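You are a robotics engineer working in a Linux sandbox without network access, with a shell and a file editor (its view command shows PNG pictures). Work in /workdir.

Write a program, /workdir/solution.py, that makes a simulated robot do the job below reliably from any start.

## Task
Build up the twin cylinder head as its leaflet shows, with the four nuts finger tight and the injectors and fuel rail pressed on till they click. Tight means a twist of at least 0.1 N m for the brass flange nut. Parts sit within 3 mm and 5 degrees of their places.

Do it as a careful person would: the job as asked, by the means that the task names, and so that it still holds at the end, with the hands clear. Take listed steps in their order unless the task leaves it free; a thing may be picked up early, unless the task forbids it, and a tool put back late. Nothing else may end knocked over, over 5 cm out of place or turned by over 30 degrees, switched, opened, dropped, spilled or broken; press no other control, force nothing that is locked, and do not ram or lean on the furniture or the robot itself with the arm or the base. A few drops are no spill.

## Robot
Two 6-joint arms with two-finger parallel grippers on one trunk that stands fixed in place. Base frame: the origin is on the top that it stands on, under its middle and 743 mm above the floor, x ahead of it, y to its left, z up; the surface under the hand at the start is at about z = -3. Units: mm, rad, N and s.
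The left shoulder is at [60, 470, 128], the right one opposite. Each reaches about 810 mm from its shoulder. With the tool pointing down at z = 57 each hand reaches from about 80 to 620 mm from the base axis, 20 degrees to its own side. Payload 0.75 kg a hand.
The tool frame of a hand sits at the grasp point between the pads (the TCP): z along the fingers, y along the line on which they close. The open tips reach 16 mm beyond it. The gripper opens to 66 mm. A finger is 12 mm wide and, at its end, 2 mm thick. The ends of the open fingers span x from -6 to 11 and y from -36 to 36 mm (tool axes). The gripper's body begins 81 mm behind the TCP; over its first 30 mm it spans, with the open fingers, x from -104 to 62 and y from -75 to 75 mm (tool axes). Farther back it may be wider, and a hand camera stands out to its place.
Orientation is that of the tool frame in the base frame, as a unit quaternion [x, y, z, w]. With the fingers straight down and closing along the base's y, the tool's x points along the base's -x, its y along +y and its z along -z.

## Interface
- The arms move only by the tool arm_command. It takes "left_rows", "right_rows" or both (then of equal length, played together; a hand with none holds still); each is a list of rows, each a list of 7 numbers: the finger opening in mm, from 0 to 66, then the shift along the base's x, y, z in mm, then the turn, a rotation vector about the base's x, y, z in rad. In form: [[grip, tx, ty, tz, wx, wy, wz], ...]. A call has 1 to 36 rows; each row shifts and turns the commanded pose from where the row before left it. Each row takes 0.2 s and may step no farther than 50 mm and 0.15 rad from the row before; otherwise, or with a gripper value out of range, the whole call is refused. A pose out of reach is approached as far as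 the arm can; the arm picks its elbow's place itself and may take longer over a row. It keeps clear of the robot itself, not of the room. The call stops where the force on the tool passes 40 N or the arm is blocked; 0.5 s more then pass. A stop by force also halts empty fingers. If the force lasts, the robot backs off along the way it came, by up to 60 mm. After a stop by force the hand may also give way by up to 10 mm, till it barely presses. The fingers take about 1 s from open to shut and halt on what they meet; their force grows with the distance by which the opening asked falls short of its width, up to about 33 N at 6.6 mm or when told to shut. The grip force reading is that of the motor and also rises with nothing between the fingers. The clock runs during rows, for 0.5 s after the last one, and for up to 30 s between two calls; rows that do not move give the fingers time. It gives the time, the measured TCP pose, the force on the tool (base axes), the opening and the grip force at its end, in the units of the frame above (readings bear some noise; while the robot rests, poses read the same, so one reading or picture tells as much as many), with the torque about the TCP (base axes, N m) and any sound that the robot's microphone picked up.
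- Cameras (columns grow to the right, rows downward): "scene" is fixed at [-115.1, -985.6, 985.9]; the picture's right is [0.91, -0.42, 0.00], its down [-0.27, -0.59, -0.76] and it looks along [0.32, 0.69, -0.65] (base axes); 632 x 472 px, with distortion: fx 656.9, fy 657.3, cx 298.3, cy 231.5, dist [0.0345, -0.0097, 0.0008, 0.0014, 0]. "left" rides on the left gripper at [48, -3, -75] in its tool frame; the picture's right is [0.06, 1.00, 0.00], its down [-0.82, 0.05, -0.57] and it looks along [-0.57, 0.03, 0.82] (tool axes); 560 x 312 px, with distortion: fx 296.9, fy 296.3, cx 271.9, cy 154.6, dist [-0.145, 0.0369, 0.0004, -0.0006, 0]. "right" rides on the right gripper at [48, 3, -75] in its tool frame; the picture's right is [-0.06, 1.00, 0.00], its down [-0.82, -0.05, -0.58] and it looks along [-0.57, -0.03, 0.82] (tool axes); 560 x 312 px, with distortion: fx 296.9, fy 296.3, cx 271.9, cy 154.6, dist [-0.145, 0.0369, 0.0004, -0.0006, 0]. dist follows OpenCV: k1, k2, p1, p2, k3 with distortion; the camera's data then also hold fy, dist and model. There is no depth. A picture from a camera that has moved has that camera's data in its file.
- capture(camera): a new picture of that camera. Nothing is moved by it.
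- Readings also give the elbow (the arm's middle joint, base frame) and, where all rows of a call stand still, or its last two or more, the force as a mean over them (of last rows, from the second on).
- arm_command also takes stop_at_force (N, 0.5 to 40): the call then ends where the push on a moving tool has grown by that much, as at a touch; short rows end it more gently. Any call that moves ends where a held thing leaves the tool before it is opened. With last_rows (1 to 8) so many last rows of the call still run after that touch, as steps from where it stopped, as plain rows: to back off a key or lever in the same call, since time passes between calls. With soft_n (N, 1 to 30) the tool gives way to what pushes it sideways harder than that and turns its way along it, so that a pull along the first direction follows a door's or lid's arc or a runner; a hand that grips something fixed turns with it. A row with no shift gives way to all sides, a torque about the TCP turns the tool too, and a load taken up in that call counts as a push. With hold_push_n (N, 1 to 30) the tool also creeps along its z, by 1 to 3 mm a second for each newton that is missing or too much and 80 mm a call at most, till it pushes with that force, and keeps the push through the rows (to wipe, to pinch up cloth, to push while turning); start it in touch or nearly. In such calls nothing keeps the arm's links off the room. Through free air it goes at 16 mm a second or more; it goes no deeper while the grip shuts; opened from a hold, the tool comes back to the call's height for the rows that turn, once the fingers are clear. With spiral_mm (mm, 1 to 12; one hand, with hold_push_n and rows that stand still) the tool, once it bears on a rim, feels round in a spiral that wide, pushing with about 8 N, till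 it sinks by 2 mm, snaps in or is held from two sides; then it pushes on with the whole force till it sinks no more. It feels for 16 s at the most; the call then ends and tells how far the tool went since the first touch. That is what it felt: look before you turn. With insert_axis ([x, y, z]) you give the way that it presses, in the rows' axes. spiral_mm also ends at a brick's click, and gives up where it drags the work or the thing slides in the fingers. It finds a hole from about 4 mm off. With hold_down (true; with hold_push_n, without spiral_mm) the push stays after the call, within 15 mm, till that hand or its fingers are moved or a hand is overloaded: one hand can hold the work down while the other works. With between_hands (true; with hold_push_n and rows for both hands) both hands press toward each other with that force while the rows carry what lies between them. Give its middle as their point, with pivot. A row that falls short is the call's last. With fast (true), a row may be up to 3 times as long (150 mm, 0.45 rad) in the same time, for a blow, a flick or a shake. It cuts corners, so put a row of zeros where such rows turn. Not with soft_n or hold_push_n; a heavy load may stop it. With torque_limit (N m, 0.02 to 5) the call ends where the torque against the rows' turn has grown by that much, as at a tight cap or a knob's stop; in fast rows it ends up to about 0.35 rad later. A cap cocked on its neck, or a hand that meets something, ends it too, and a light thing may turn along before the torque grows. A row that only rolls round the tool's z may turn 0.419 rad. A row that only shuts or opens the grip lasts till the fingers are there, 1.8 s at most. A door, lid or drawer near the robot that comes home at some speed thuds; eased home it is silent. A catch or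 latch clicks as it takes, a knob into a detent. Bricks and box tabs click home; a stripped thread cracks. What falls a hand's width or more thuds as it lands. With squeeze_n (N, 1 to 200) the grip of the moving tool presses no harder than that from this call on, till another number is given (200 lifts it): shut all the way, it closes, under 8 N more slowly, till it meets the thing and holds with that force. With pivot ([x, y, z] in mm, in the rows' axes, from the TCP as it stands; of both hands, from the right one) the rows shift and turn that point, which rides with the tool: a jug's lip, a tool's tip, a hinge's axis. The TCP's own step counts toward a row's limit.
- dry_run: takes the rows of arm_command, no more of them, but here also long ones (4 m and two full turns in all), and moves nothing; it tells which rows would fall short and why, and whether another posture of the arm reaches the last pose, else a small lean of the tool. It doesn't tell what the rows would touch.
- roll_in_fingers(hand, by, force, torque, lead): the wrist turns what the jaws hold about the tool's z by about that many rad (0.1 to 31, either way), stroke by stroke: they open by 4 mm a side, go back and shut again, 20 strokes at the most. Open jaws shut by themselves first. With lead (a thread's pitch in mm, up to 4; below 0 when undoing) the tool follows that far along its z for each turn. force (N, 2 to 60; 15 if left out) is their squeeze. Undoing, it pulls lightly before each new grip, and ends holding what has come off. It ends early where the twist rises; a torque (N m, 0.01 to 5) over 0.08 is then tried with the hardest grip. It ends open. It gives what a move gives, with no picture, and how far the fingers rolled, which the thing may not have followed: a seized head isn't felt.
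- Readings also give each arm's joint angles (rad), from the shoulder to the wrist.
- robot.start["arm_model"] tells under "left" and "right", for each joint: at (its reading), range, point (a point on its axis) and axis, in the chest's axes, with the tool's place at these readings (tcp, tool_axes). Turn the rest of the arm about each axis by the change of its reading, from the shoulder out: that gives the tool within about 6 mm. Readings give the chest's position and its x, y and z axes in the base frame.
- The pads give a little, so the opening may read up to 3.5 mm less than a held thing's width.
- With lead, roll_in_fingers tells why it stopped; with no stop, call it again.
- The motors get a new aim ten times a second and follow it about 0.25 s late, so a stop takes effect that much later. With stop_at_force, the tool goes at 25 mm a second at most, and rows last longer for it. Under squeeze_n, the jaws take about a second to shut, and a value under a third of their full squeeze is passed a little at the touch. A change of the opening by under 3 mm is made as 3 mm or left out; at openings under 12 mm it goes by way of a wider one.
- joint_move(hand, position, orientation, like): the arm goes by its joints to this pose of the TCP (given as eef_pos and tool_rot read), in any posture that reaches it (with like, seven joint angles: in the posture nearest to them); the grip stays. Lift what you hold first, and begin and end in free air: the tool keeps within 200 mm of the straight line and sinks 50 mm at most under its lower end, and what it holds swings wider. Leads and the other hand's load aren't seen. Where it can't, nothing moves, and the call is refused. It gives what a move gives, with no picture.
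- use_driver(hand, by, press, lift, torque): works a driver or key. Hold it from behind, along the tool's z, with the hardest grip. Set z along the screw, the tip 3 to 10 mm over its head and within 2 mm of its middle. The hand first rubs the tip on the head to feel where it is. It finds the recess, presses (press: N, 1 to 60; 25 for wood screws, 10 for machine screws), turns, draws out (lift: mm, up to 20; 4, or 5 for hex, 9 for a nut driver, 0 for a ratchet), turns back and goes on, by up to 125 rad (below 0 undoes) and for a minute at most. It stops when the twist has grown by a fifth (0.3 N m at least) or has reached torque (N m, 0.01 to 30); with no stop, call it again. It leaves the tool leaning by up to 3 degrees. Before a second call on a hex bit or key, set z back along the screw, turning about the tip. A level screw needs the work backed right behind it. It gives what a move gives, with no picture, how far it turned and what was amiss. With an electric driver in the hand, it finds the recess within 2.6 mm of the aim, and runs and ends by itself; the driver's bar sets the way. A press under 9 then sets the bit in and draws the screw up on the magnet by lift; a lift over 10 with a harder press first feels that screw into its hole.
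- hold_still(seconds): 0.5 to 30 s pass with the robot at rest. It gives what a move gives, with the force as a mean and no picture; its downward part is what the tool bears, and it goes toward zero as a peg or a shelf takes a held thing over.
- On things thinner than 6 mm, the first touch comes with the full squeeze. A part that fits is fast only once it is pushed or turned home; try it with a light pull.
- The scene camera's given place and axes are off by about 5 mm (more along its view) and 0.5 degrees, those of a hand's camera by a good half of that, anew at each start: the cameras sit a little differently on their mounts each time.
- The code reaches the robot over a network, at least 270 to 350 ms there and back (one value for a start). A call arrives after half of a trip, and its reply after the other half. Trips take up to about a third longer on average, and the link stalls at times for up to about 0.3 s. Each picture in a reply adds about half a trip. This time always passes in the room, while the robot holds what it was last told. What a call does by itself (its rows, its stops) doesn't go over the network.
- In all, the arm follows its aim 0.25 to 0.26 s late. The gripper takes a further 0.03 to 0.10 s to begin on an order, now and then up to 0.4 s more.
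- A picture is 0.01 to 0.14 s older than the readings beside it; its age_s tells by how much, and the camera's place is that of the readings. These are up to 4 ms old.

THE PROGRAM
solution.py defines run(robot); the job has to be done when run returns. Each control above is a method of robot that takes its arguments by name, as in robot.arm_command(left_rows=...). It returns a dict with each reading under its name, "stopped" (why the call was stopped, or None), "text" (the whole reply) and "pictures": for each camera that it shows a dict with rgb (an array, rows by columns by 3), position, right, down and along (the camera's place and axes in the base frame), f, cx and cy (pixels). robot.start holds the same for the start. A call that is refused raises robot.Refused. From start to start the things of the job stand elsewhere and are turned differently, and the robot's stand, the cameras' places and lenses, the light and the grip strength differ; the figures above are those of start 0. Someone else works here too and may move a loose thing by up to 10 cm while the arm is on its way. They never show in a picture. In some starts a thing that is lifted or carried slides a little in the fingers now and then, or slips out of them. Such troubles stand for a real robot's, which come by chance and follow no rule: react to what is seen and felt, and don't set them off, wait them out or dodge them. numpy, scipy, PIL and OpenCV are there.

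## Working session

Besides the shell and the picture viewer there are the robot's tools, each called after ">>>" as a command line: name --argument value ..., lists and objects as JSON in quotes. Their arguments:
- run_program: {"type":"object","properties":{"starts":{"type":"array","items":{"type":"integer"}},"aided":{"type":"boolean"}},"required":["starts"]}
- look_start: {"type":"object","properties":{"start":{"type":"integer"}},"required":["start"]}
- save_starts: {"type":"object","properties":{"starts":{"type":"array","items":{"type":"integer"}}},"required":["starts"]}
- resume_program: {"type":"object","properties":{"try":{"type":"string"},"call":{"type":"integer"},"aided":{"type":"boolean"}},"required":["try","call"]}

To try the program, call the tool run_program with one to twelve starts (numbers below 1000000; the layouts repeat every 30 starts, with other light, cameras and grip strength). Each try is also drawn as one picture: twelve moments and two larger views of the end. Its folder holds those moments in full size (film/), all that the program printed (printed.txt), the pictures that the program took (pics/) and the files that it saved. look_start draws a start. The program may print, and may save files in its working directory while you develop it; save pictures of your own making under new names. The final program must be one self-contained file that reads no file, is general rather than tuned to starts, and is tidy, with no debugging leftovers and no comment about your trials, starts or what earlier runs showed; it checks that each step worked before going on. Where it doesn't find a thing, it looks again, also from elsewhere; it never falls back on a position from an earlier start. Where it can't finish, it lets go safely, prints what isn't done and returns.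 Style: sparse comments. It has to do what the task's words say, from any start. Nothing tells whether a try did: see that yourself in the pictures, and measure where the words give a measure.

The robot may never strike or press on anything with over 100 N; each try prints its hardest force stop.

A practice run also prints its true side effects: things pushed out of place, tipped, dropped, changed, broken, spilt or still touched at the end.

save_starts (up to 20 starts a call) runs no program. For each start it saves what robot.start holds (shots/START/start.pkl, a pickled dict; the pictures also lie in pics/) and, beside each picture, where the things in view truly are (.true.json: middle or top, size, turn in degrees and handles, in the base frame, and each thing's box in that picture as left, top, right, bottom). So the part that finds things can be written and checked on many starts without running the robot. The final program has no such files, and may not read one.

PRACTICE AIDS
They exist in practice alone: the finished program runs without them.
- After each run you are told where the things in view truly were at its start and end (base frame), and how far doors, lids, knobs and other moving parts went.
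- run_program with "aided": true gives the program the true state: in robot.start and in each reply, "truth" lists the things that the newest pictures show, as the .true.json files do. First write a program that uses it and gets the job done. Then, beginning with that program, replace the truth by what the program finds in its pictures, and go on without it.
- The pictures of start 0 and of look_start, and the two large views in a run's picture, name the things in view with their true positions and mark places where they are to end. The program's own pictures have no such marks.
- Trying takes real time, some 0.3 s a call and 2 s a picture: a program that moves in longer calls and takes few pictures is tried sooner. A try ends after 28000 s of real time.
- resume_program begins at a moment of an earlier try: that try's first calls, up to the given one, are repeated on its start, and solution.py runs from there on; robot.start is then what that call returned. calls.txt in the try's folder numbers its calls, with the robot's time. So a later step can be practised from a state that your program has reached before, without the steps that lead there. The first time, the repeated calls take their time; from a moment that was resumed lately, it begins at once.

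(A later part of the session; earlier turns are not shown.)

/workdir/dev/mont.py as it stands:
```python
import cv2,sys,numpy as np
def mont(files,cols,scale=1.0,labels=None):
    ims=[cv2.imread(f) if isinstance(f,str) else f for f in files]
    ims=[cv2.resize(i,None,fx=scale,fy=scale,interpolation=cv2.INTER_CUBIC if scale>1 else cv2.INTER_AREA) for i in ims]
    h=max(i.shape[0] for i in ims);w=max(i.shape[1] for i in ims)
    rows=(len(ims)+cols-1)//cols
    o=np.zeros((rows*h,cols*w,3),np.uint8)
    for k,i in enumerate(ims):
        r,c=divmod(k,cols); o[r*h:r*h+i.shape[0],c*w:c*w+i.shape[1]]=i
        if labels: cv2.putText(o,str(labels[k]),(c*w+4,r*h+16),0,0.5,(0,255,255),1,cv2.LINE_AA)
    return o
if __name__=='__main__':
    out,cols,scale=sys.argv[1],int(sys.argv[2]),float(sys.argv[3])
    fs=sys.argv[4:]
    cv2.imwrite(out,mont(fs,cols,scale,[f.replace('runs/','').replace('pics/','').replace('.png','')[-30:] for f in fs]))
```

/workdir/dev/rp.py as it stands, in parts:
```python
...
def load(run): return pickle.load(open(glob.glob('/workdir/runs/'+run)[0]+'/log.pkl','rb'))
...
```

```bash
cd /workdir; cat > dev/lg.sh <<'EOF'
#!/bin/bash
# lg.sh RUN 'from regex' ['to regex'] : part of dev.txt
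awk -v a="$2" -v b="${3:-NEVER}" '$0~a{on=1} on&&$0~b{exit} on' /workdir/runs/$1/dev.txt | sed -E 's/^\[([0-9]+) t=([0-9]+) r=[0-9]+\]/\1/; s/truth-mine/tm/; s/-0\.0/0/g; s/ 0\.0/ 0/g' | cut -c1-170
EOF
chmod +x dev/lg.sh; dev/lg.sh 020_start2 'install injector'
```

```text
647 == install injector 1
647 plan right cost 21 grip 142 from [274.9 -131.2 0.7] stage [169.8 24.0 0.7]
650  spot 0.56 [0.1 0 -0.3] z -0.4 tm [6.0 1.1 -0.4] tilt 90 yaw 165.0
652  spot 0.47 [0.1 -0.1 -0.1] z -0.5 tm [5.9 1.2 -0.2] tilt 90 yaw 165.0
658  feel 0.19 alt 0.47 gap -0.4 [-1.2 0.4 -0.2][0.1 -0.1 -0.2] at [-41.2 -213.8 -70.6] tm [5.7 1.4 0.1] tilt 90 yaw 165.0
661  feel 0.46 alt 0.46 gap -0.4 [-1.2 0.6 -0.3][0.2 -0.2 -0.4] at [-159.6 -33.4 -40.9] tm [4.0 1.3 0] tilt 90 yaw -150.0
666 plan left cost 11 grip 139 from [150.0 50.0 0.7] stage [261.2 86.9 20.5]
669  spot 0.68 [0.3 1.6 -0.7] z -0.7 tm [4.7 0.4 -0.1] tilt 90 yaw -150.0
671  spot 0.70 [0.1 0 0] z -0.7 tm [4.7 0.5 0] tilt 90 yaw -150.0
676  feel 0.63 alt 0.70 gap -0.6 [-0.5 -0.4 -1.1][-0.1 0.1 0.2] at [-161.3 -31.6 -70.1] tm [5.4 0.3 -0.4] tilt 90 yaw -151.0
680  feel 0.27 alt 0.27 gap -0.6 [-1.0 -0.5 1.8][0 -0.1 0.1] at [-70.8 39.2 -9.1] tm [1.6 3.1 -1.7] tilt 0 yaw 165.0
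683  feel 0.24 alt 0.27 gap -0.7 [-0.8 -0.5 1.6][0 -0.4 0.2] at [-73.4 40.1 -40.8] tm [2.2 3.0 -0.7] tilt 2 yaw 165.0
685  feel 0.20 alt 0.21 gap -0.6 [-0.7 -0.4 1.5][0.0 -0.6 0.2] at [-73.2 40.0 -47.2] tm [2.1 3.1 -1.4] tilt 3 yaw 166.0
688 plan left cost 0 grip 2 from [261.6 91.0 52.9] SEAT
691  spot 0.40 [-0.4 0.2 -0.4] z 29.7 tm [4.8 2.8 0.5] tilt 0 yaw 170.0
693  spot 0.41 [0 -0.3 0.2] z 29.9 tm [4.8 3.1 0.3] tilt 0 yaw 170.0
698  feel 0.33 alt 0.41 gap -1.2 [0 0.2 -0.9][0.1 0.1 -0.1] at [-75.6 39.9 -49.5] tm [5.0 3.2 -0.1] tilt 1 yaw 171.0
701  feel 0.55 alt 0.58 gap -1.2 [0.0 0.3 -0.9][0.3 0 -0.2] at [-74.5 41.0 -7.6] tm [4.3 3.8 -0.2] tilt 0 yaw -97.0
704  feel 0.55 alt 0.54 gap -1.2 [0 0.3 -0.9][0.2 0 -0.3] at [-74.6 39.2 -41.5] tm [3.7 4.5 0.1] tilt 0 yaw -97.0
706  feel 0.52 alt 0.54 gap -1.2 [0 0.3 -0.9][0.2 0 -0.3] at [-74.8 39.2 -47.5] tm [3.8 3.5 0] tilt 0 yaw -97.0
707   press [0 0 -10.0] [-80.0 36.3 1.3] gap 27.8
708   press [0 0 -17.0] [-79.9 36.3 1.3] gap 27.8
709   ! {'heard': 'snap'}
709   press [0 0 -24.0] [-79.2 36.7 -0.1] gap 27.7
714  misfit 0.54 [-0.3 0 0.8] [0.5 -0.2 -0.3] tm [4.4 3.9 0.2] tilt 0 yaw -97.0
714 DONE injector 1
714 == install injector 0
714 plan right cost 21 grip 142 from [569.5 -255.9 0.7] stage [507.4 -320.9 0.7]
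717  spot 0.61 [-1.3 0.4 -0.7] z -0.7 tm [7.9 3.6 0] tilt 90 yaw 152.0
719  spot 0.52 [-0.1 -0.3 -0.1] z -0.8 tm [8.0 3.9 0.1] tilt 90 yaw 152.0
725  feel 0.33 alt 0.52 gap -0.7 [0.4 0.2 0.2][-0.2 0.1 0.3] at [262.7 -309.4 -70.8] tm [8.8 4.1 0.3] tilt 90 yaw 151.0
728  feel 0.62 alt 0.64 gap -0.7 [0.4 0.4 0.2][-0.4 -0.1 0.5] at [215.9 -348.5 -43.9] tm [9.7 4.0 0.6] tilt 89 yaw -86.0
733 plan right cost 12 grip 139 from [475.0 -325.0 0.7] stage [253.4 8.9 20.5]
735  spot 0.66 [1.0 -0.1 -0.4] z -0.4 tm [10.0 4.1 -0.3] tilt 90 yaw -90.0
737  spot 0.61 [-0.4 -0.2 -0.5] z -0.9 tm [10.4 4.3 0.1] tilt 90 yaw -90.0
741  feel 0.55 alt 0.61 gap -0.6 [-0.5 -0.4 0.4][0 0 0.1] at [216.9 -349.3 -71.4] tm [10.7 4.1 0.6] tilt 90 yaw -90.0
745  feel 0.22 alt 0.23 gap -0.6 [-0.5 -0.6 0.5][-0.1 0.1 0.3] at [-74.6 -40.6 -8.9] tm [4.7 4.0 -0.9] tilt 1 yaw 149.0
753  feel 0.22 alt 0.23 gap -0.6 [-0.5 -0.5 0.5][-0.2 0 0.4] at [-73.8 -40.7 -40.4] tm [4.1 4.0 -1.0] tilt 0 yaw 149.0
755  feel 0.23 alt 0.23 gap -0.6 [-0.6 -0.6 0.6][-0.2 0.1 0.4] at [-73.4 -40.3 -41.3] tm [4.4 3.7 -1.2] tilt 0 yaw 149.0
757  feel 0.23 alt 0.24 gap -0.6 [-0.6 -0.6 0.7][-0.1 0.1 0.3] at [-73.4 -40.7 -42.5] tm [4.5 4.2 -1.0] tilt 0 yaw 149.0
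759  feel 0.21 alt 0.21 gap -0.6 [-1.2 -0.9 3.5][-0.2 0.2 0.7] at [-70.5 -41.0 -31.6] tm [1.9 4.9 -1.7] tilt 0 yaw 149.0
764  feel 0.21 alt 0.22 gap -0.6 [-1.2 -0.9 3.5][-0.1 0.2 0.7] at [-74.8 -38.2 -33.6] tm [0.9 4.6 -0.7] tilt 0 yaw 150.0
766  feel 0.22 alt 0.22 gap -0.6 [-1.2 -0.8 3.5][0 0.2 0.6] at [-75.0 -38.0 -33.5] tm [1.6 4.4 -0.8] tilt 1 yaw 150.0
768  feel 0.22 alt 0.22 gap -0.6 [-1.2 -0.8 3.5][0.0 0.2 0.7] at [-76.0 -39.2 -28.1] tm [1.3 4.7 -1.2] tilt 1 yaw 150.0
772  feel 0.19 alt 0.19 gap -0.6 [-1.2 -0.9 3.4][0 0.2 0.8] at [-71.1 -41.0 -37.3] tm [1.6 4.5 -1.1] tilt 1 yaw 149.0
774  feel 0.23 alt 0.23 gap -0.6 [-1.2 -0.9 3.4][0 0.2 0.7] at [-71.1 -41.5 -44.2] tm [1.7 4.8 -1.3] tilt 1 yaw 150.0
776  feel 0.22 alt 0.22 gap -0.6 [-1.1 -0.9 3.4][0.0 0.2 0.7] at [-71.0 -41.5 -48.2] tm [1.6 4.8 -1.4] tilt 1 yaw 150.0
779   ! {'right hand out of reach, approached as far as the arm can': "row 2 (row 2: the arm would meet the robot's body; short by 11.0 mm and 0 rad)"}
779 plan left cost 0 grip 3 from [254.9 12.8 52.9] SEAT
782  spot 0.57 [1.1 -0.3 -0.3] z 29.8 tm [4.0 3.5 0.4] tilt 0 yaw 150.0
782 plan left cost 1 grip 3 from [256.0 12.5 52.6] SEAT
784  spot 0.57 [0.2 0 0] z 29.8 tm [3.8 3.5 0.4] tilt 0 yaw 150.0
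786  spot 0.49 [0.1 -0.4 -0.2] z 29.5 tm [3.6 3.9 0.6] tilt 0 yaw 150.0
789  feel 0.31 alt 0.49 gap -1.2 [0.5 -0.1 -0.5][0.1 0.3 0.1] at [-74.4 -40.2 -50.1] tm [3.7 3.0 0.4] tilt 0 yaw 149.0
792  feel 0.50 alt 0.50 gap -1.2 [0.6 -0.1 -0.5][0.2 0.3 0.1] at [-73.0 -41.2 -6.0] tm [4.9 2.0 1.3] tilt 0 yaw -93.0
795  feel 0.57 alt 0.57 gap -1.2 [-0.2 -0.1 1.3][0.3 1.0 0.2] at [-74.9 -39.2 -45.1] tm [4.6 1.5 2.6] tilt 0 yaw -92.0
797  feel 0.57 alt 0.55 gap -1.2 [-0.2 -0.1 1.4][0.3 0.9 0.2] at [-75.6 -38.7 -51.9] tm [4.2 1.0 2.2] tilt 0 yaw -92.0
798   press [0 0 -10.0] [-79.7 -34.9 0.2] gap 27.8
799   ! {'heard': 'snap'}
799   press [0 0 -17.0] [-79.6 -35.2 0.3] gap 27.8
804  misfit 0.57 [-0.2 0.1 3.5] [0.3 0 0.3] tm [4.9 2.7 -2.5] tilt 0 yaw -92.0
804 DONE injector 0
804 == install fuel rail 0
804 plan right cost 14 grip 61 from [167.6 -285.8 1.1] SEAT
807  spot 0.75 [-1.0 -1.5 -0.1] z -0.1 tm [7.4 2.3 0] tilt 97 yaw -9.0
809  spot 0.66 [-0.1 0 -0.1] z -0.2 tm [7.4 2.3 0.1] tilt 97 yaw -9.0
815  feel 0.63 alt 0.66 gap -0.1 [-0.1 0.3 -0.8][0.1 0 0] at [-133.5 -356.7 -70.3] tm [8.4 2.2 0] tilt 97 yaw -10.0
819  feel 0.62 alt 0.60 gap -0.1 [-0.1 -0.1 -0.9][-0.4 -0.1 0.1] at [-75.6 -0.7 60.1] tm [3.3 3.6 1.8] tilt 0 yaw 85.0
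822  feel 0.61 alt 0.63 gap -0.1 [0.0 -0.1 -1.0][-0.3 0 0.1] at [-74.5 1.0 31.8] tm [4.0 4.1 1.5] tilt 0 yaw 85.0
824  feel 0.61 alt 0.61 gap -0.1 [0.1 -0.1 -1.0][-0.1 0 0] at [-74.0 1.2 32.1] tm [3.5 4.0 1.3] tilt 0 yaw 85.0
826  feel 0.59 alt 0.58 gap -0.1 [0.1 0 -1.1][0.1 -0.1 -0.1] at [-74.0 1.2 32.3] tm [3.6 4.0 1.1] tilt 0 yaw 84.0
828  feel 0.60 alt 0.57 gap -0.1 [0.1 0 -1.1][0 -0.1 0] at [-76.2 0.3 38.6] tm [3.9 3.8 1.9] tilt 1 yaw 85.0
833  feel 0.55 alt 0.56 gap -0.1 [0.1 0 -1.1][0.1 -0.1 0] at [-74.0 0.7 31.6] tm [3.5 3.4 1.7] tilt 0 yaw 85.0
835  feel 0.55 alt 0.57 gap -0.1 [0.0 0 -1.0][0.6 -0.2 -0.4] at [-74.1 0.7 31.5] tm [3.6 3.5 1.9] tilt 1 yaw 85.0
837  feel 0.57 alt 0.55 gap -0.1 [-0.2 0.1 -1.0][0.8 -0.4 -0.5] at [-74.0 0.7 31.8] tm [3.4 3.5 1.6] tilt 2 yaw 85.0
839  feel 0.59 alt 0.66 gap 0 [0.0 0.1 -1.1][0.8 -0.4 -0.4] at [-74.5 0.1 37.2] tm [3.2 4.2 1.2] tilt 1 yaw 85.0
847  feel 0.55 alt 0.52 gap -0.1 [0.1 0.1 -1.2][0.9 -0.4 -0.4] at [-74.5 0.7 31.7] tm [4.0 3.4 1.7] tilt 0 yaw 85.0
849  feel 0.56 alt 0.53 gap 0 [0.1 0.1 -1.1][1.1 -0.4 -0.6] at [-74.0 0.6 31.2] tm [3.6 3.6 1.2] tilt 1 yaw 85.0
851  feel 0.56 alt 0.58 gap 0 [0.1 0.1 -1.2][1.0 -0.5 -0.5] at [-74.2 0.1 31.4] tm [3.7 4.0 1.9] tilt 2 yaw 84.0
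853  feel 0.61 alt 0.66 gap 0 [0.2 0.1 -1.2][0.9 -0.5 -0.5] at [-75.3 -0.1 36.5] tm [4.0 4.2 1.0] tilt 1 yaw 85.0
858  feel 0.57 alt 0.61 gap -0.1 [0.2 0.1 -1.2][1.0 -0.4 -0.6] at [-75.4 1.1 32.2] tm [3.9 3.9 2.2] tilt 1 yaw 85.0
860  feel 0.56 alt 0.51 gap 0 [0.2 0.1 -1.2][1.1 -0.4 -0.7] at [-74.7 0.1 31.5] tm [3.2 4.0 1.8] tilt 2 yaw 85.0
862  feel 0.62 alt 0.58 gap 0 [0.2 0.1 -1.3][0.9 -0.4 -0.6] at [-74.8 -0.1 32.1] tm [4.2 4.1 1.3] tilt 2 yaw 84.0
864  feel 0.61 alt 0.63 gap 0 [0.2 0.1 -1.3][0.8 -0.4 -0.5] at [-77.0 0.7 37.6] tm [3.5 4.2 1.9] tilt 0 yaw 85.0
869  feel 0.59 alt 0.52 gap -0.1 [0.3 0.1 -1.4][0.9 -0.4 -0.6] at [-76.7 0 32.2] tm [4.3 3.9 2.2] tilt 0 yaw 85.0
871  feel 0.58 alt 0.54 gap -0.1 [0.2 0.1 -1.4][0.8 -0.5 -0.5] at [-75.2 0.5 32.1] tm [3.8 3.5 1.2] tilt 1 yaw 85.0
873  feel 0.59 alt 0.59 gap -0.1 [0.2 0.1 -1.3][0.9 -0.5 -0.6] at [-74.5 -0.1 31.4] tm [4.1 4.2 1.9] tilt 1 yaw 84.0
875  feel 0.62 alt 0.56 gap -0.1 [0.2 0 -1.4][0.8 -0.5 -0.7] at [-76.2 -1.0 39.7] tm [3.9 4.0 1.8] tilt 0 yaw 85.0
882  feel 0.64 alt 0.64 gap -0.1 [0.2 0.1 -1.4][0.6 -0.4 -0.5] at [-74.3 -0.4 29.4] tm [4.0 3.6 1.9] tilt 0 yaw 86.0
884  feel 0.60 alt 0.61 gap -0.1 [0.3 0.1 -1.5][0.6 -0.4 -0.6] at [-75.1 -0.2 29.6] tm [3.7 3.3 1.7] tilt 1 yaw 86.0
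886  feel 0.57 alt 0.54 gap -0.1 [0.2 0.1 -1.5][0.4 -0.3 -0.5] at [-75.6 -0.3 30.4] tm [4.1 4.2 1.9] tilt 2 yaw 85.0
888  feel 0.61 alt 0.59 gap -0.1 [0.1 0 -1.4][0.3 -0.4 -0.4] at [-75.1 -2.3 37.0] tm [4.0 3.4 1.5] tilt 0 yaw 85.0
888 SETBACK in lower : it wouldn't go into its place
897 plan right cost 15 grip 66 from [167.6 -285.8 1.1] SEAT
899  spot 0.69 [-2.8 4.1 0.2] z 0.1 tm [9.2 0.7 -0.2] tilt 97 yaw -10.0
901  spot 0.74 [2.0 -0.3 0.2] z 0.3 tm [7.2 1.0 -0.4] tilt 97 yaw -10.0
907  feel 0.65 alt 0.74 gap -0.1 [0.1 0 0.7][0.0 0.5 -0.2] at [-133.7 -350.4 -69.9] tm [7.0 1.1 -0.5] tilt 97 yaw -10.0
911  feel 0.50 alt 0.53 gap -0.1 [0.3 -0.1 0.6][0.1 0.7 0.8] at [-73.9 -1.2 63.1] tm [3.7 3.3 0.9] tilt 1 yaw 86.0
916  feel 0.43 alt 0.42 gap -0.1 [0.5 -0.2 0.6][0.1 0.8 0.8] at [-74.7 0.4 31.7] tm [4.4 3.7 1.6] tilt 0 yaw 86.0
918  feel 0.55 alt 0.55 gap -0.1 [0.6 -0.1 -0.6][0.0 3.6 0.9] at [-75.8 0.3 32.3] tm [5.5 4.6 1.0] tilt 0 yaw 85.0
920  feel 0.53 alt 0.52 gap -0.1 [0.5 -0.1 -0.6][-0.1 3.6 0.8] at [-75.8 2.3 34.2] tm [5.3 3.6 1.2] tilt 0 yaw 85.0
922  feel 0.51 alt 0.51 gap -0.1 [0.8 -0.1 -0.6][0 3.5 0.7] at [-75.4 -1.1 42.8] tm [5.2 4.2 0.7] tilt 1 yaw 85.0
927  feel 0.51 alt 0.53 gap -0.1 [0.5 -0.2 -0.7][-0.1 3.8 0.7] at [-75.0 1.2 34.5] tm [5.5 3.9 0.9] tilt 0 yaw 89.0
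929  feel 0.53 alt 0.52 gap -0.1 [0.5 -0.2 -0.7][-0.1 3.9 0.7] at [-75.0 1.2 34.6] tm [5.5 3.9 0.8] tilt 0 yaw 89.0
931  feel 0.48 alt 0.48 gap -0.1 [0.4 -0.2 -0.7][0.0 4.0 0.7] at [-75.8 1.1 42.0] tm [5.3 3.9 0.6] tilt 0 yaw 89.0
937  feel 0.51 alt 0.53 gap -0.1 [0.5 -0.1 -0.8][0.1 4.0 0.8] at [-73.6 1.1 34.6] tm [5.2 4.1 0.8] tilt 0 yaw 89.0
939  feel 0.53 alt 0.53 gap -0.1 [0.5 -0.1 -0.8][0.1 4.0 0.8] at [-73.7 1.2 34.6] tm [5.3 4.0 0.8] tilt 0 yaw 89.0
941  feel 0.51 alt 0.54 gap -0.1 [0.6 -0.1 -0.9][0.1 4.0 0.7] at [-73.5 -0.4 40.6] tm [5.3 4.6 0.9] tilt 1 yaw 89.0
945   ! {'right hand out of reach, approached as far as the arm can': "row 5 (row 5: the arm would meet the robot's body; short by 3.0 mm and 0 rad)"}
946  feel 0.52 alt 0.52 gap -0.1 [0.5 -0.1 -0.8][0 4.0 0.7] at [-76.1 1.5 34.5] tm [5.6 4.5 0.9] tilt 0 yaw 89.0
948  feel 0.51 alt 0.51 gap -0.1 [0.4 -0.2 -0.8][0 4.0 0.7] at [-76.2 1.7 34.6] tm [5.7 4.3 0.8] tilt 0 yaw 89.0
950  feel 0.46 alt 0.50 gap -0.1 [0.4 -0.1 -0.8][0 4.0 0.7] at [-75.9 1.0 41.9] tm [5.5 4.0 0.7] tilt 1 yaw 89.0
953  feel 0.57 alt 0.52 gap -0.1 [0.6 -0.2 -0.8][-0.1 4.0 0.7] at [-76.7 -1.4 34.6] tm [5.5 4.3 0.8] tilt 1 yaw 89.0
955  feel 0.49 alt 0.49 gap -0.1 [0.6 -0.2 -0.8][-0.1 3.9 0.7] at [-76.8 -1.2 34.4] tm [5.6 4.0 1.0] tilt 0 yaw 89.0
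957  feel 0.54 alt 0.50 gap -0.1 [0.4 -0.2 -0.9][-0.2 4.0 0.6] at [-77.0 0.6 45.7] tm [5.6 4.3 0.9] tilt 0 yaw 89.0
964  feel 0.50 alt 0.53 gap -0.1 [0.5 -0.1 -0.9][-0.1 4.0 0.7] at [-74.7 -0.6 34.8] tm [5.5 4.6 0.6] tilt 0 yaw 89.0
966  feel 0.53 alt 0.52 gap -0.1 [0.5 -0.1 -1.0][-0.1 4.0 0.7] at [-74.8 -0.6 34.8] tm [5.5 4.6 0.6] tilt 0 yaw 89.0
968  feel 0.52 alt 0.52 gap -0.1 [0.6 -0.2 -1.0][-0.2 3.9 0.6] at [-74.7 -0.7 44.0] tm [5.4 4.7 0.6] tilt 0 yaw 89.0
968 SETBACK in lower : it wouldn't go into its place
977 plan right cost 17 grip 61 from [167.6 -285.8 1.1] SEAT
979  spot 0.72 [2.0 0.1 0] z -0.1 tm [8.4 1.7 0] tilt 97 yaw -9.0
981  spot 0.66 [0.4 -0.4 0.3] z 0.2 tm [8.0 2.1 -0.3] tilt 97 yaw -9.0
987  feel 0.51 alt 0.66 gap -0.1 [0.3 0.3 0.7][0 -0.2 0.1] at [-130.2 -352.4 -70.0] tm [7.9 1.3 -0.4] tilt 97 yaw -9.0
991  feel 0.59 alt 0.56 gap -0.1 [0.4 -0.1 0.7][-0.5 -0.3 0.1] at [-73.8 -0.4 58.0] tm [4.5 3.5 1.9] tilt 0 yaw 85.0
995  feel 0.55 alt 0.60 gap -0.1 [0.3 -0.1 0.8][-0.5 -0.5 0.1] at [-74.7 -0.2 28.8] tm [4.3 4.3 1.5] tilt 0 yaw 85.0
997  feel 0.51 alt 0.53 gap -0.2 [0.3 -0.1 0.7][-0.5 -0.5 0] at [-74.9 0 27.0] tm [3.5 4.1 1.3] tilt 0 yaw 85.0
1001  misfit 0.51 [-0.1 0.1 2.3] [-0.2 0 -1.1] tm [3.8 3.0 1.3] tilt 0 yaw 85.0
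1007   press [0 0 -10.0] [-78.1 -41.1 47.5] gap 0
1008   press [0 0 -17.0] [-79.1 -40.6 47.7] gap 0
1009   press [0 0 -24.0] [-79.5 -41.2 48.0] gap 0
1010   ! {'stopped': 'stopped in row 5 (right hand): the force on the tool passed its limit at 40 N (the readings are from after the stop)'}
1010   press [0 0 -30.0] [-78.7 -41.5 49.1] gap 0.4
1018   press [0 0 -10.0] [-76.9 39.4 47.7] gap 0
1019   press [0 0 -17.0] [-76.5 39.2 47.7] gap 0
1020   press [0 0 -24.0] [-76.8 39.2 48.0] gap 0
1021   ! {'stopped': 'stopped in row 5 (left hand): the force on the tool passed its limit at 40 N (the readings are from after the stop)', 'heard': 'snap'}
1021   press [0 0 -30.0] [-77.4 39.1 48.6] gap 0.2
1025  misfit 0.60 [-0.1 -0.1 0.5] [0.3 -0.2 -0.3] tm [4.7 3.2 1.2] tilt 0 yaw 85.0
1025 DONE fuel rail 0
1026 end cpu 68.7
```

View /workdir/runs/020_start2/film.png

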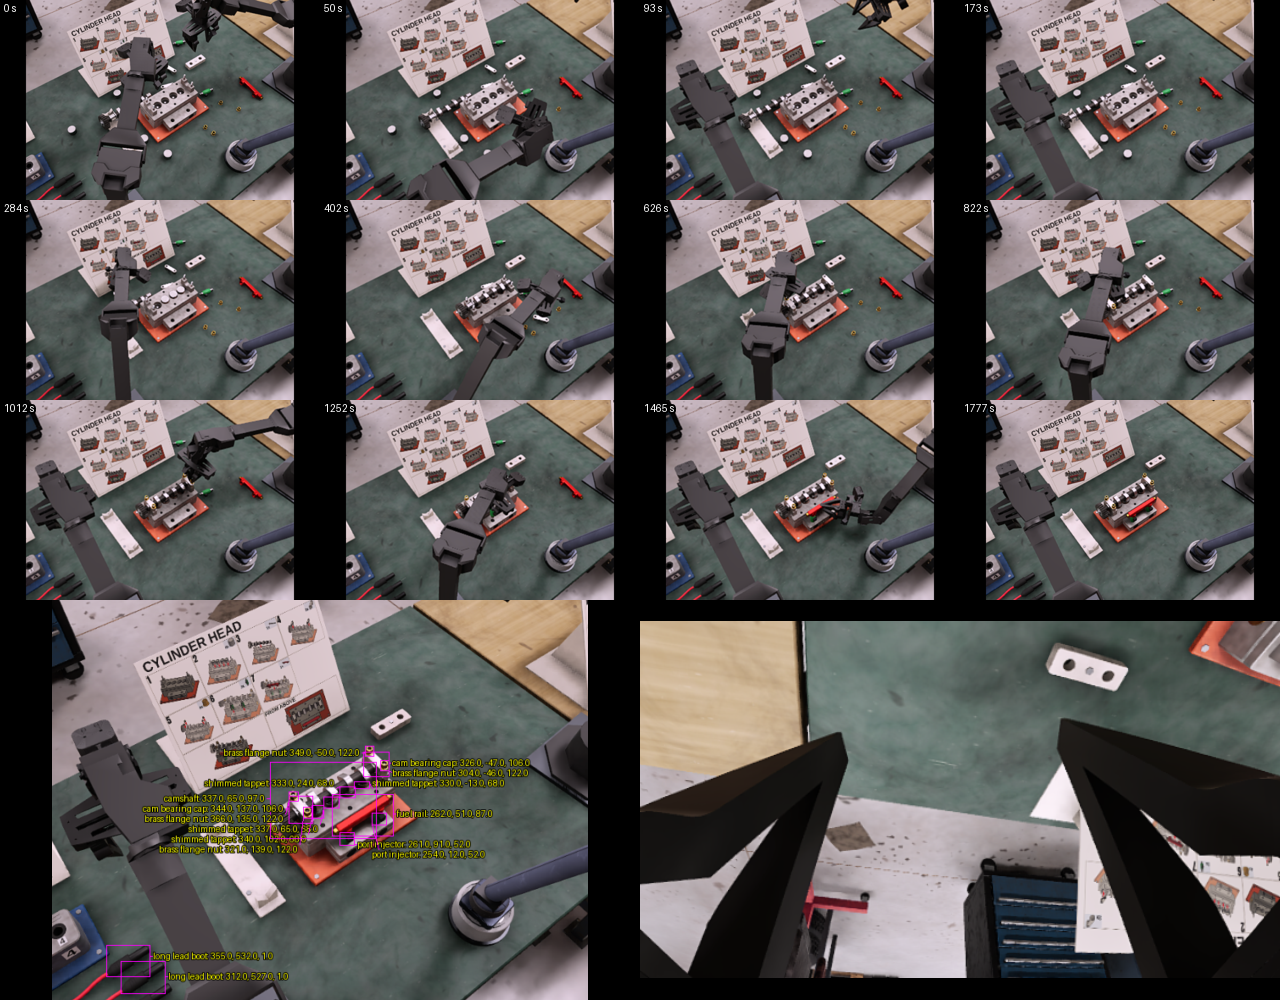

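```bash
cd /workdir && for s in 12 17; do echo "--- $s"; dev/lg.sh 020_start$s 'install fuel' | awk '/feel/{n++; if(n>8 && n%3) next} {print}' | sed -E 's/alt [0-9.]+ gap [-0-9.]+ //' | cut -c1-130 | tail -42; done
```

```text
--- 12
893  feel 0.59 [0.5 -0.1 -0.5][0.2 0.2 -0.3] at [-75.1 0.8 31.8] tm [-1.4 -4.0 -0.4] tilt 2 yaw 88.0
895  feel 0.68 [1.6 0 -0.9][0.5 -2.5 -0.8] at [-75.6 1.6 32.1] tm [-1.0 -3.8 0.2] tilt 2 yaw 88.0
897  feel 0.66 [1.7 -0.1 -1.0][0.5 -2.5 -0.8] at [-75.9 1.1 38.5] tm [-1.4 -4.3 0.7] tilt 0 yaw 88.0
902  feel 0.67 [1.7 0 -1.1][0.5 -2.5 -0.8] at [-74.2 0 34.2] tm [-1.2 -4.2 0.1] tilt 1 yaw 90.0
904  feel 0.67 [1.7 0 -1.1][0.5 -2.6 -0.9] at [-74.3 0.1 34.1] tm [-1.1 -4.4 0.2] tilt 1 yaw 91.0
906  feel 0.65 [1.7 0 -1.1][0.4 -2.6 -1.0] at [-74.8 -0.4 38.7] tm [-0.6 -3.7 0.5] tilt 0 yaw 91.0
913  feel 0.63 [1.7 0 -1.2][0.6 -2.7 -1.4] at [-73.7 -0.6 40.1] tm [-0.6 -3.5 0.1] tilt 1 yaw 91.0
922  feel 0.62 [1.9 0.1 -1.3][0.7 -2.9 -1.5] at [-75.7 1.0 36.3] tm [-0.7 -4.2 0] tilt 1 yaw 90.0
930  feel 0.67 [1.9 -0.1 -1.5][0.1 -3.3 -1.2] at [-75.9 -0.7 41.9] tm [-0.5 -3.6 0.2] tilt 1 yaw 90.0
940  feel 0.62 [1.9 -0.1 -1.6][0 -3.2 -1.3] at [-74.5 -1.4 37.1] tm [-0.9 -3.8 0.1] tilt 1 yaw 90.0
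940 SETBACK in lower : it wouldn't go into its place
950 plan right cost 9 grip 43 from [413.3 -193.8 5.8] SEAT
952  spot 0.70 [0.1 -0.2 0.5] z 0.5 tm [-4.5 -8.0 -1.3] tilt 97 yaw 73.0
954  spot 0.62 [0.5 0 0] z 0.5 tm [-5.0 -8.0 -1.4] tilt 97 yaw 73.0
971  feel 0.49 [4.1 -0.3 -2.0][0.5 -1.1 -1.0] at [-75.5 1.4 35.4] tm [2.0 -6.7 0.9] tilt 7 yaw 89.0
980  feel 0.51 [4.6 -0.4 -2.2][0.2 -1.3 -1.2] at [-75.2 0.9 35.9] tm [2.7 -7.2 0.4] tilt 7 yaw 90.0
991  feel 0.63 [4.0 -0.5 -2.4][-0.2 -1.7 -1.5] at [-77.9 3.3 32.8] tm [2.6 -5.8 0.5] tilt 5 yaw 87.0
997  feel 0.61 [4.1 -0.4 -2.5][-0.1 -1.9 -1.6] at [-78.6 3.9 37.6] tm [2.3 -6.3 0.7] tilt 6 yaw 87.0
1007  feel 0.54 [4.1 -0.4 -2.7][-0.4 -2.0 -1.6] at [-73.4 1.2 40.8] tm [2.0 -6.5 0.4] tilt 6 yaw 90.0
1015  feel 0.54 [4.3 -0.4 -2.8][-0.7 -2.1 -1.6] at [-75.0 -0.1 40.2] tm [2.6 -6.1 1.0] tilt 6 yaw 90.0
1027  feel 0.56 [4.3 -0.5 -2.7][-0.7 -2.1 -1.8] at [-73.7 -0.7 37.7] tm [2.2 -6.5 0.5] tilt 5 yaw 91.0
1027 SETBACK in lower : it wouldn't go into its place
1037 plan right cost 9 grip 63 from [413.3 -193.8 5.8] SEAT
1039  spot 0.70 [-0.6 -2.6 0] z 0 tm [-3.7 -8.6 -0.8] tilt 97 yaw 72.0
1041  spot 0.68 [0.7 -0.8 0.6] z 0.6 tm [-4.4 -7.7 -1.4] tilt 97 yaw 72.0
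1055  feel 0.61 [2.0 -0.1 -1.1][0.1 0.3 -0.2] at [-74.6 0.9 32.3] tm [-1.8 -4.2 0.1] tilt 1 yaw 88.0
1061  feel 0.60 [1.8 -0.3 -1.5][0.2 0 -0.7] at [-75.3 0.9 39.1] tm [-1.1 -3.1 0.1] tilt 0 yaw 88.0
1069  feel 0.70 [3.4 -0.1 -0.8][0.2 -3.4 -1.0] at [-74.0 1.3 27.6] tm [-1.5 -4.5 -0.1] tilt 0 yaw 88.0
1075  misfit 0.56 [0.1 0 2.1] [-0.8 0 -0.8] tm [-0.5 -4.1 0] tilt 0 yaw 88.0
1080   press [0 0 -10.0] [-78.1 -39.7 48.4] gap 0
1081   press [0 0 -17.0] [-77.8 -39.8 48.2] gap 0
1082   press [0 0 -24.0] [-78.2 -40.3 48.4] gap 0
1083   ! {'stopped': 'stopped in row 3 (right hand): the force on the tool passed its limit at 42 N (the readings are from after t
1083   press [0 0 -30.0] [-76.9 -40.8 49.9] gap 0.4
1093   press [0 0 -10.0] [-77.9 39.4 46.9] gap 0
1094   press [0 0 -17.0] [-77.8 40.0 46.9] gap 0
1095   press [0 0 -24.0] [-78.1 40.1 47.0] gap 0
1096   ! {'stopped': 'stopped in row 4 (left hand): the force on the tool passed its limit at 41 N (the readings are from after th
1096   press [0 0 -30.0] [-78.0 40.0 47.8] gap 0
1100  misfit 0.53 [0.3 -0.2 1.4] [0.6 0.2 0.1] tm [-0.6 -3.1 0.7] tilt 0 yaw 88.0
1100 DONE fuel rail 0
1101 end cpu 70.51
--- 17
736 == install fuel rail 0
736 plan right cost 10 grip 65 from [360.6 -513.6 9.2] SEAT
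738 SETBACK in spot : it wasn't where it had been seen
748  found 0.60@429,-524/-0 0.11@259,-211/-1 0.11@522,-225/1 09@513,-675/-1 08@99,-648/-1 08@548,-206/-1
748 seek fuel rail [380.5 -522.6 73.8] missing 0 [428.7 -524.1 9.2] up -0.1
748 plan right cost 13 grip 67 from [428.7 -524.1 9.2] stage [480.5 -400.0 8.6]
750  spot 0.74 [-1.9 2.6 0] z -0.1 tm [12.1 -0.5 -1.2] tilt 97 yaw 120.0
752  spot 0.73 [-0.2 0.5 0.5] z 0.4 tm [12.3 -1.0 -1.7] tilt 97 yaw 120.0
756  feel 0.61 [-0.5 0.1 -1.3][0.0 0.1 0.1] at [176.9 -490.9 -69.1] tm [12.4 -1.1 -2.3] tilt 97 yaw 120.0
759  feel 0.61 [-0.9 0.1 -1.4][-0.1 0.5 0] at [219.4 -361.8 -40.9] tm [10.2 -0.1 -2.3] tilt 97 yaw 90.0
764 plan right cost 5 grip 63 from [475.0 -400.0 9.2] SEAT
766  spot 0.73 [-0.2 -3.8 -0.1] z -0.1 tm [10.2 2.8 -1.2] tilt 97 yaw 91.0
768  spot 0.65 [0.3 1.7 0.6] z 0.5 tm [9.9 1.1 -1.7] tilt 97 yaw 91.0
775  feel 0.57 [-0.3 0.1 0.8][-0.2 0.3 0.4] at [222.1 -361.8 -69.9] tm [9.6 1.1 -0.5] tilt 97 yaw 90.0
780  feel 0.54 [-0.3 -0.3 0.7][-0.4 0.2 0.2] at [-76.2 -0.1 61.3] tm [7.0 2.0 0.5] tilt 0 yaw 87.0
787  feel 0.53 [-0.2 -0.3 0.7][-0.3 0.3 0.1] at [-75.3 1.2 29.0] tm [7.2 0.8 0.4] tilt 0 yaw 87.0
789  feel 0.50 [-0.2 -0.4 0.6][-0.3 0 0] at [-75.5 1.4 25.2] tm [7.3 1.7 -0.1] tilt 0 yaw 87.0
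793  misfit 0.49 [-0.1 0 2.7] [0.1 -0.8 0.3] tm [6.9 3.0 -0.3] tilt 0 yaw 87.0
798   press [0 0 -10.0] [-78.0 -40.3 49.1] gap 0
799   press [0 0 -17.0] [-78.2 -40.9 48.5] gap 0
800   press [0 0 -24.0] [-78.7 -40.9 48.8] gap 0
801   ! {'stopped': 'stopped in row 4 (right hand): the force on the tool passed its limit at 40 N (the readings are from after th
801   press [0 0 -30.0] [-77.8 -42.9 49.2] gap 0
810   press [0 0 -10.0] [-77.2 41.0 49.4] gap 0
811   press [0 0 -17.0] [-77.1 41.4 49.4] gap 0
812   press [0 0 -24.0] [-77.1 41.4 48.4] gap 0
813   ! {'stopped': 'stopped in row 5 (right hand): the force on the tool passed its limit at 40 N (the readings are from after th
813   press [0 0 -30.0] [-78.2 42.9 49.4] gap 9.9
817  misfit 0.68 [0.4 0 0.7] [0.5 0.4 0] tm [6.6 3.0 0.7] tilt 0 yaw 87.0
817 DONE fuel rail 0
818 end cpu 63.52
```

```bash
cd /workdir && for s in 29 5; do echo "--- $s"; dev/lg.sh 020_start$s 'install cam' | cut -c1-140; done; echo; dev/lg.sh 020_start1 'install tappet' | grep -v spot | sed -E 's/alt [0-9.]+ //' | awk '/install tappet 3/{on=1} on||/misfit|!|SETB/' | head -24| cut -c1-140
```

```text
--- 29
270 == install camshaft 0
270 plan left cost 8 grip 7 from [282.1 56.8 15.2] SEAT
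273  spot 0.54 [0.2 0.1 0.8] z 0.4 tm [4.7 -4.0 -1.1] tilt 9 yaw -172.0
275  spot 0.62 [0.2 0.1 0.3] z 0.3 tm [4.5 -4.1 -1.4] tilt 9 yaw -172.0
279 SETBACK in pick : the fingers didn't get round it
283 plan left cost 10 grip 7 from [282.5 57.1 16.4] SEAT
285  spot 0.53 [-0.4 -0.5 -0.2] z -0.3 tm [4.9 -4.5 -1.2] tilt 10 yaw -172.0
287  spot 0.67 [0.3 -0.2 0.2] z -0.1 tm [4.6 -4.3 -1.5] tilt 10 yaw -172.0
290 SETBACK in pick : the fingers didn't get round it
294 plan left cost 12 grip 6 from [282.4 56.3 16.5] SEAT
296  spot 0.34 [-0.7 0.7 -0.7] z 0.3 tm [5.3 -5.0 -0.8] tilt 10 yaw -172.0
298 SETBACK in spot : it wasn't where it had been seen
310  found 0.48@283,55/1 0.34@277,51/1 0.16@349,74/1 0.14@435,45/1 0.12@333,39/1 0.11@331,24/1
310 seek camshaft [292.3 66.4 44.6] missing 0 [282.6 55.5 15.6] up 1.0
310 plan left cost 7 grip 7 from [282.6 55.5 15.6] SEAT
313  spot 0.57 [-0.4 1.1 0.5] z -0.1 tm [4.8 -4.6 -1.0] tilt 10 yaw -172.0
315  spot 0.63 [0.1 -0.1 0.5] z -0.1 tm [4.7 -4.5 -1.5] tilt 10 yaw -172.0
320 SETBACK in pick : the fingers didn't get round it
324 SETBACK in install : camshaft: the fingers didn't get round it
325 end cpu 41.05
--- 5
216 == install camshaft 0
216 plan left cost 8 grip 10 from [489.3 184.4 21.8] SEAT
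219  spot 0.46 [0.2 0.3 1.1] z 0.9 tm [1.5 -11.8 -1.9] tilt 13 yaw 83.0
221  spot 0.37 [-0.3 -0.2 0.4] z 1.4 tm [1.8 -11.6 -2.2] tilt 13 yaw 83.0
226  feel 0.15 alt 0.37 gap 0.6 [0.4 0 0.3][0.1 -0.1 -0.1] at [146.2 147.5 -57.8] tm [1.3 -11.4 -2.4] tilt 13 yaw 83.0
228   ! {'stopped': 'stopped in row 5 (left hand): the arm was blocked'}
228 SETBACK in travel : the arm was blocked
236 plan left cost 8 grip 11 from [489.3 184.4 21.8] SEAT
238  spot 0.32 [0.3 1.1 0.5] z -0.2 tm [1.3 -10.6 -1.3] tilt 9 yaw 81.0
240  spot 0.36 [-0.2 -0.2 0.3] z -0.1 tm [1.5 -10.4 -1.5] tilt 9 yaw 81.0
245  feel 0.26 alt 0.36 gap 0.6 [0.0 0 0.4][0.3 -0.1 0.3] at [146.4 148.2 -58.9] tm [1.4 -10.3 -1.3] tilt 9 yaw 81.0
247   ! {'stopped': 'stopped in row 5 (left hand): the arm was blocked'}
247 SETBACK in travel : the arm was blocked
255 plan left cost 8 grip 9 from [489.3 184.4 21.8] SEAT
257  spot 0.52 [1.0 1.4 0.7] z 0.5 tm [1.6 -10.9 -1.5] tilt 9 yaw 83.0
259  spot 0.37 [0.2 0.3 1.3] z 1.9 tm [1.4 -11.2 -2.8] tilt 9 yaw 83.0
265  feel 0.16 alt 0.37 gap 0.6 [0.7 0.2 -0.2][0.3 0.1 0.1] at [147.9 149.3 -57.4] tm [0.6 -11.4 -2.7] tilt 8 yaw 83.0
267   ! {'stopped': 'stopped in row 5 (left hand): the force on the tool passed its limit at 44 N (the readings are from after the stop)'}
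267 SETBACK in travel : the arm was blocked
275 plan left cost 11 grip 10 from [489.3 184.4 21.8] SEAT
278  spot 0.50 [1.0 -0.8 0.8] z 1.0 tm [0.7 -11.7 -1.6] tilt 9 yaw 82.0
280  spot 0.37 [0.0 -0.5 0.4] z 1.3 tm [0.6 -11.2 -2.1] tilt 9 yaw 82.0
284  feel 0.18 alt 0.37 gap 0.6 [0.2 0 0][0.1 -0.2 -0.1] at [147.0 146.6 -58.0] tm [0.6 -11.5 -2.1] tilt 9 yaw 82.0
286   ! {'stopped': 'stopped in row 5 (left hand): the arm was blocked'}
286 SETBACK in travel : the arm was blocked
294 SETBACK in install : camshaft: the arm was blocked
295 end cpu 37.79

109  misfit 0.81 [0.1 0.3 -0.9] [-1.3 0.2 0] tm [-1.1 0.5 2.1] tilt 0 yaw 60.0
129  misfit 0.75 [0.6 0.8 1.4] [-0.1 0.1 0] tm [-1.9 1.3 -0.2] tilt 0 yaw -24.0
138   ! {'stopped': 'stopped in row 6 (left hand): the held thing left the tool'}
138 SETBACK in pick : it slipped out of the fingers
163  misfit 0.55 [-0.7 -0.3 -1.3] [0.7 -0.2 0] tm [-0.4 2.5 2.5] tilt 0 yaw -40.0
163 == install tappet 3
163 plan left cost 1 grip 0 from [418.8 479.4 2.8] SEAT
171  feel 0.42 gap -0.9 [1.0 0.1 -1.6][0.0 -0.2 0] at [35.5 469.0 -82.1] tm [-4.2 6.1 1.7] tilt 0 yaw -172.0
175  feel 0.55 gap -0.9 [1.5 0 -1.8][-0.3 -0.8 0] at [2.4 59.8 29.0] tm [-2.0 0.8 1.2] tilt 1 yaw -5.0
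183  feel 0.57 gap -0.9 [1.6 0 -2.0][-0.6 -1.2 0] at [0.6 57.4 -1.7] tm [-1.9 0.6 0.8] tilt 1 yaw -5.0
185  feel 0.60 gap -0.9 [1.6 0 -2.1][-0.8 -1.5 0] at [0.5 57.5 -1.6] tm [-1.8 0.5 0.7] tilt 1 yaw -5.0
187  feel 0.63 gap -0.9 [1.7 -0.1 -2.2][-1.0 -1.7 0] at [0.3 57.6 -1.3] tm [-1.8 0.5 0.5] tilt 2 yaw -5.0
189  feel 0.59 gap -0.9 [1.6 -0.1 -2.2][-1.2 -1.7 0] at [-0.9 58.5 5.9] tm [-0.9 0.6 0.8] tilt 1 yaw -5.0
193  feel 0.61 gap -0.9 [1.7 -0.1 -2.2][-1.3 -1.8 0] at [0.2 59.7 -2.6] tm [-1.8 0.5 0.6] tilt 2 yaw -5.0
195  feel 0.59 gap -0.9 [1.0 0.1 -2.1][-0.9 -1.4 0] at [0.0 60.9 -3.8] tm [-1.7 0.2 1.8] tilt 5 yaw -5.0
197  feel 0.56 gap -0.9 [0.9 0.1 -2.0][-0.7 -1.2 0] at [-0.1 61.0 -4.2] tm [-1.6 0 1.2] tilt 5 yaw -5.0
199  feel 0.59 gap -0.9 [0.9 0.1 -2.0][-0.6 -1.0 0] at [-0.8 59.8 1.3] tm [-0.9 0.1 2.0] tilt 5 yaw -5.0
207  feel 0.62 gap -0.9 [0.8 0.1 -2.0][-0.5 -0.9 0] at [1.8 59.6 -2.3] tm [-1.2 -0.3 1.4] tilt 4 yaw -5.0
209  feel 0.57 gap -0.9 [0.8 0.1 -2.0][-0.4 -0.9 0] at [1.8 59.2 -2.5] tm [-1.2 -0.1 1.6] tilt 5 yaw -5.0
211  feel 0.58 gap -0.9 [0.8 0.2 -2.0][-0.3 -0.9 0] at [1.7 59.1 -2.4] tm [-0.9 0 1.5] tilt 5 yaw -5.0
213  feel 0.59 gap -0.9 [0.8 0.2 -2.0][-0.2 -0.8 0] at [-0.1 60.7 1.8] tm [-1.7 -0.5 1.5] tilt 4 yaw -5.0
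221  feel 0.61 gap -0.9 [0.8 0.2 -2.0][-0.1 -0.7 0] at [-0.3 59.3 -2.8] tm [-1.3 -0.4 1.8] tilt 4 yaw -5.0
223  feel 0.66 gap -0.9 [1.2 0.3 -3.6][0.4 2.7 0] at [0.4 56.6 -0.9] tm [-1.5 1.5 0.1] tilt 5 yaw -5.0
225  feel 0.66 gap -0.9 [1.2 0.3 -3.6][0.5 2.7 0] at [0.4 56.6 -1.0] tm [-1.5 1.4 0.2] tilt 5 yaw -5.0
```

```bash
cd /workdir && dev/lg.sh 020_start1 'install tappet 3' 'install cam' | sed -E 's/alt [0-9.]+ //' | awk '!/feel/{if(p)print p; p=""; print; f=1; next} f{print; f=0; next} {p=$0}' | tail -22| cut -c1-140;  dev/lg.sh 020_start1 '^.13[0-9] ' '^.15[0-9] ' | cut -c1-120; python3 dev/rp.py 3 440 020_start29 273 275 298 020_start5 219 221 226 020_start1 185 197 223; python3 - <<'EOF'
import sys; sys.path.insert(0,'/workdir/dev')
from rp import *
for run,ids in ('020_start5',[225,227,228,229]),('020_start29',[274,276,277,278,279]),('020_start1',[182,184,186,194,196]):
  L=load(run)
  for i in ids:
    n,k,r,t=L[i]; h='left'
    rows=np.array(k[h+'_rows']); print(i,len(rows),rows[0,0].round(1),rows[:,1:].sum(0),'|',r[h+'_eef_pos'],r[h+'_joint angles'],r[h+'_finger_gap'],r[h+'_force'],r[h+'_moment'])
EOF
```

```text
163 == install tappet 3
163 plan left cost 1 grip 0 from [418.8 479.4 2.8] SEAT
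165  spot 0.62 [-0.6 -0.8 -0.8] z -0.8 tm [-4.2 5.4 1.1] tilt 0 yaw -172.0
167  spot 0.64 [0.1 -0.6 -0.7] z -1.6 tm [-4.3 6.0 1.8] tilt 0 yaw -172.0
171  feel 0.42 gap -0.9 [1.0 0.1 -1.6][0.0 -0.2 0] at [35.5 469.0 -82.1] tm [-4.2 6.1 1.7] tilt 0 yaw -172.0
249  feel 0.60 gap -0.9 [-0.2 0.4 -2.9][0.7 5.1 0] at [-0.7 58.3 5.7] tm [-1.8 0.6 0.9] tilt 3 yaw -5.0
249 SETBACK in lower : it wouldn't go into its place
258 plan left cost 1 grip 1 from [418.8 479.4 2.8] SEAT
260  spot 0.60 [0.2 0.2 -0.8] z -0.8 tm [-4.0 5.3 1.1] tilt 0 yaw -171.0
262  spot 0.66 [0.0 -0.6 -0.6] z -1.5 tm [-4.0 5.9 1.7] tilt 0 yaw -171.0
266  feel 0.48 gap -0.9 [0.2 0.1 0.9][0.2 -0.1 0] at [36.3 470.0 -82.0] tm [-4.1 6.2 1.7] tilt 0 yaw -171.0
274  feel 0.49 gap -0.9 [1.2 0.3 0.9][0.4 -6.6 0] at [-0.2 55.8 -5.9] tm [-1.0 4.9 1.8] tilt 6 yaw 176.0
278  misfit 0.33 [-0.2 0.8 0.1] [-0.9 -0.4 0.1] tm [-1.4 0.1 9.1] tilt 14 yaw 175.0
278 DONE tappet 3
131  spot 0.89 [-0.1 1.0 -1.0] z -1.1 tm [-2.7 0.5 1.3] tilt 0 yaw -23.0
133  spot 0.86 [0.4 0.4 0] z -1.1 tm [-3.1 0.1 1.4] tilt 0 yaw -23.0
137  feel 0.62 alt 0.86 gap -0.9 [0.2 0 -1.9][-0.1 -0.4 0] at [-144.4 42.3 -81.6] tm [-2.2 0.7 1.3] tilt 0 yaw -23.0
138   ! {'stopped': 'stopped in row 6 (left hand): the held thing left the tool'}
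138 SETBACK in pick : it slipped out of the fingers
142 plan left cost 0 grip 1 from [202.2 104.3 1.7] SEAT
144  spot 0.64 [-0.3 -1.0 0.1] z -0.9 tm [-1.9 1.7 1.1] tilt 0 yaw -18.0
146  spot 0.37 [0 0.2 0.8] z -0.1 tm [-1.8 1.4 0.4] tilt 0 yaw -18.0
225 1 0.0 [0. 0. 0. 0. 0. 0.] | [492.3, 177.7, 25.7] [0.468, 0.705, 0.0, 1.22, 0.354, 1.255, 1.735] 33.8 [3.0, 0.5, 8.4] [0.13, 0.21, -0.22]
227 6 0.0 [ 3.21 -1.91 53.34 -0.02 -0.04 -0.  ] | [488.2, 180.4, 33.4] [0.471, 0.705, 0.0, 1.19, 0.337, 1.319, 1.765] 33.8 [0.4, -1.4, -12.1] [0.12, -0.14, 0.09]
228 36 0.0 [-176.22  -21.42  170.31    0.49   -0.41   -2.36] | [471.4, 186.7, 30.9] [0.475, 0.703, 0.0, 1.208, 0.332, 1.382, 1.772] 34.2 [1.1, -0.3, -4.6] [-0.07, 0.19, -0.22]
229 1 0.0 [ 0.97 -0.73  5.42 -0.01 -0.01  0.  ] | [471.9, 186.7, 30.8] [0.475, 0.703, 0.0, 1.208, 0.332, 1.381, 1.773] 34.2 [-0.4, -1.0, -6.1] [0.08, -0.03, -0.15]
274 5 40.7 [  1.22 -17.37 -26.95   0.04  -0.    -0.01] | [297.0, 62.9, 47.9] [0.904, 0.398, 0.0, 1.689, 0.429, 0.916, 0.702] 40.7 [-3.7, 4.3, 3.1] [0.11, 0.11, -0.04]
276 1 40.7 [-1.39  0.23 -0.5   0.04  0.01 -0.  ] | [297.0, 61.9, 46.2] [0.911, 0.415, 0.0, 1.662, 0.398, 0.949, 0.737] 40.7 [-2.8, 3.1, 0.1] [-0.1, -0.07, 0.04]
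277 5 40.7 [ -5.29  -3.64 -22.75   0.01   0.01   0.  ] | [294.9, 52.8, 34.7] [0.925, 0.445, 0.0, 1.656, 0.415, 0.909, 0.731] 40.0 [3.0, -1.7, 10.7] [0.42, 0.17, -0.09]
278 4 40.7 [ 0.04 -0.15 -1.56  0.   -0.   -0.  ] | [294.7, 52.1, 34.2] [0.925, 0.447, 0.0, 1.656, 0.417, 0.906, 0.728] 40.3 [2.2, -2.3, 10.6] [0.46, 0.2, -0.08]
279 4 40.7 [-0.14 -0.3  -0.95  0.   -0.    0.  ] | [294.6, 52.1, 34.1] [0.925, 0.447, 0.0, 1.656, 0.417, 0.904, 0.728] 40.0 [-0.2, 0.5, 9.5] [0.38, 0.14, -0.06]
182 7 0.0 [ -1.81   2.6  -30.96   0.03   0.03  -0.  ] | [339.3, 110.7, 90.4] [0.913, 0.391, 0.0, 1.496, -0.009, 1.253, 2.328] 28.6 [0.0, -0.2, 15.5] [-0.04, 0.12, -0.01]
184 5 0.0 [-0.   -0.   -1.55 -0.    0.   -0.  ] | [339.2, 110.7, 90.3] [0.913, 0.389, 0.0, 1.497, -0.009, 1.251, 2.328] 28.6 [0.3, 1.2, 16.1] [-0.08, 0.18, 0.01]
186 5 0.0 [ 0.    0.    0.06 -0.    0.    0.  ] | [339.3, 110.8, 90.3] [0.911, 0.389, 0.0, 1.497, -0.003, 1.251, 2.323] 28.6 [-1.2, 0.6, 8.9] [0.05, 0.07, -0.05]
194 5 0.0 [ 0.02 -0.04 -2.63 -0.01 -0.   -0.  ] | [339.0, 113.6, 87.9] [0.911, 0.372, 0.0, 1.532, -0.01, 1.215, 2.33] 28.6 [-3.7, 7.0, 13.8] [-0.01, 0.08, 0.0]
196 5 0.0 [-0.62  0.79 -1.12  0.    0.   -0.  ] | [338.9, 113.8, 87.7] [0.911, 0.37, 0.0, 1.536, -0.01, 1.211, 2.33] 28.6 [-2.4, 5.3, 16.9] [-0.01, 0.12, -0.04]
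```

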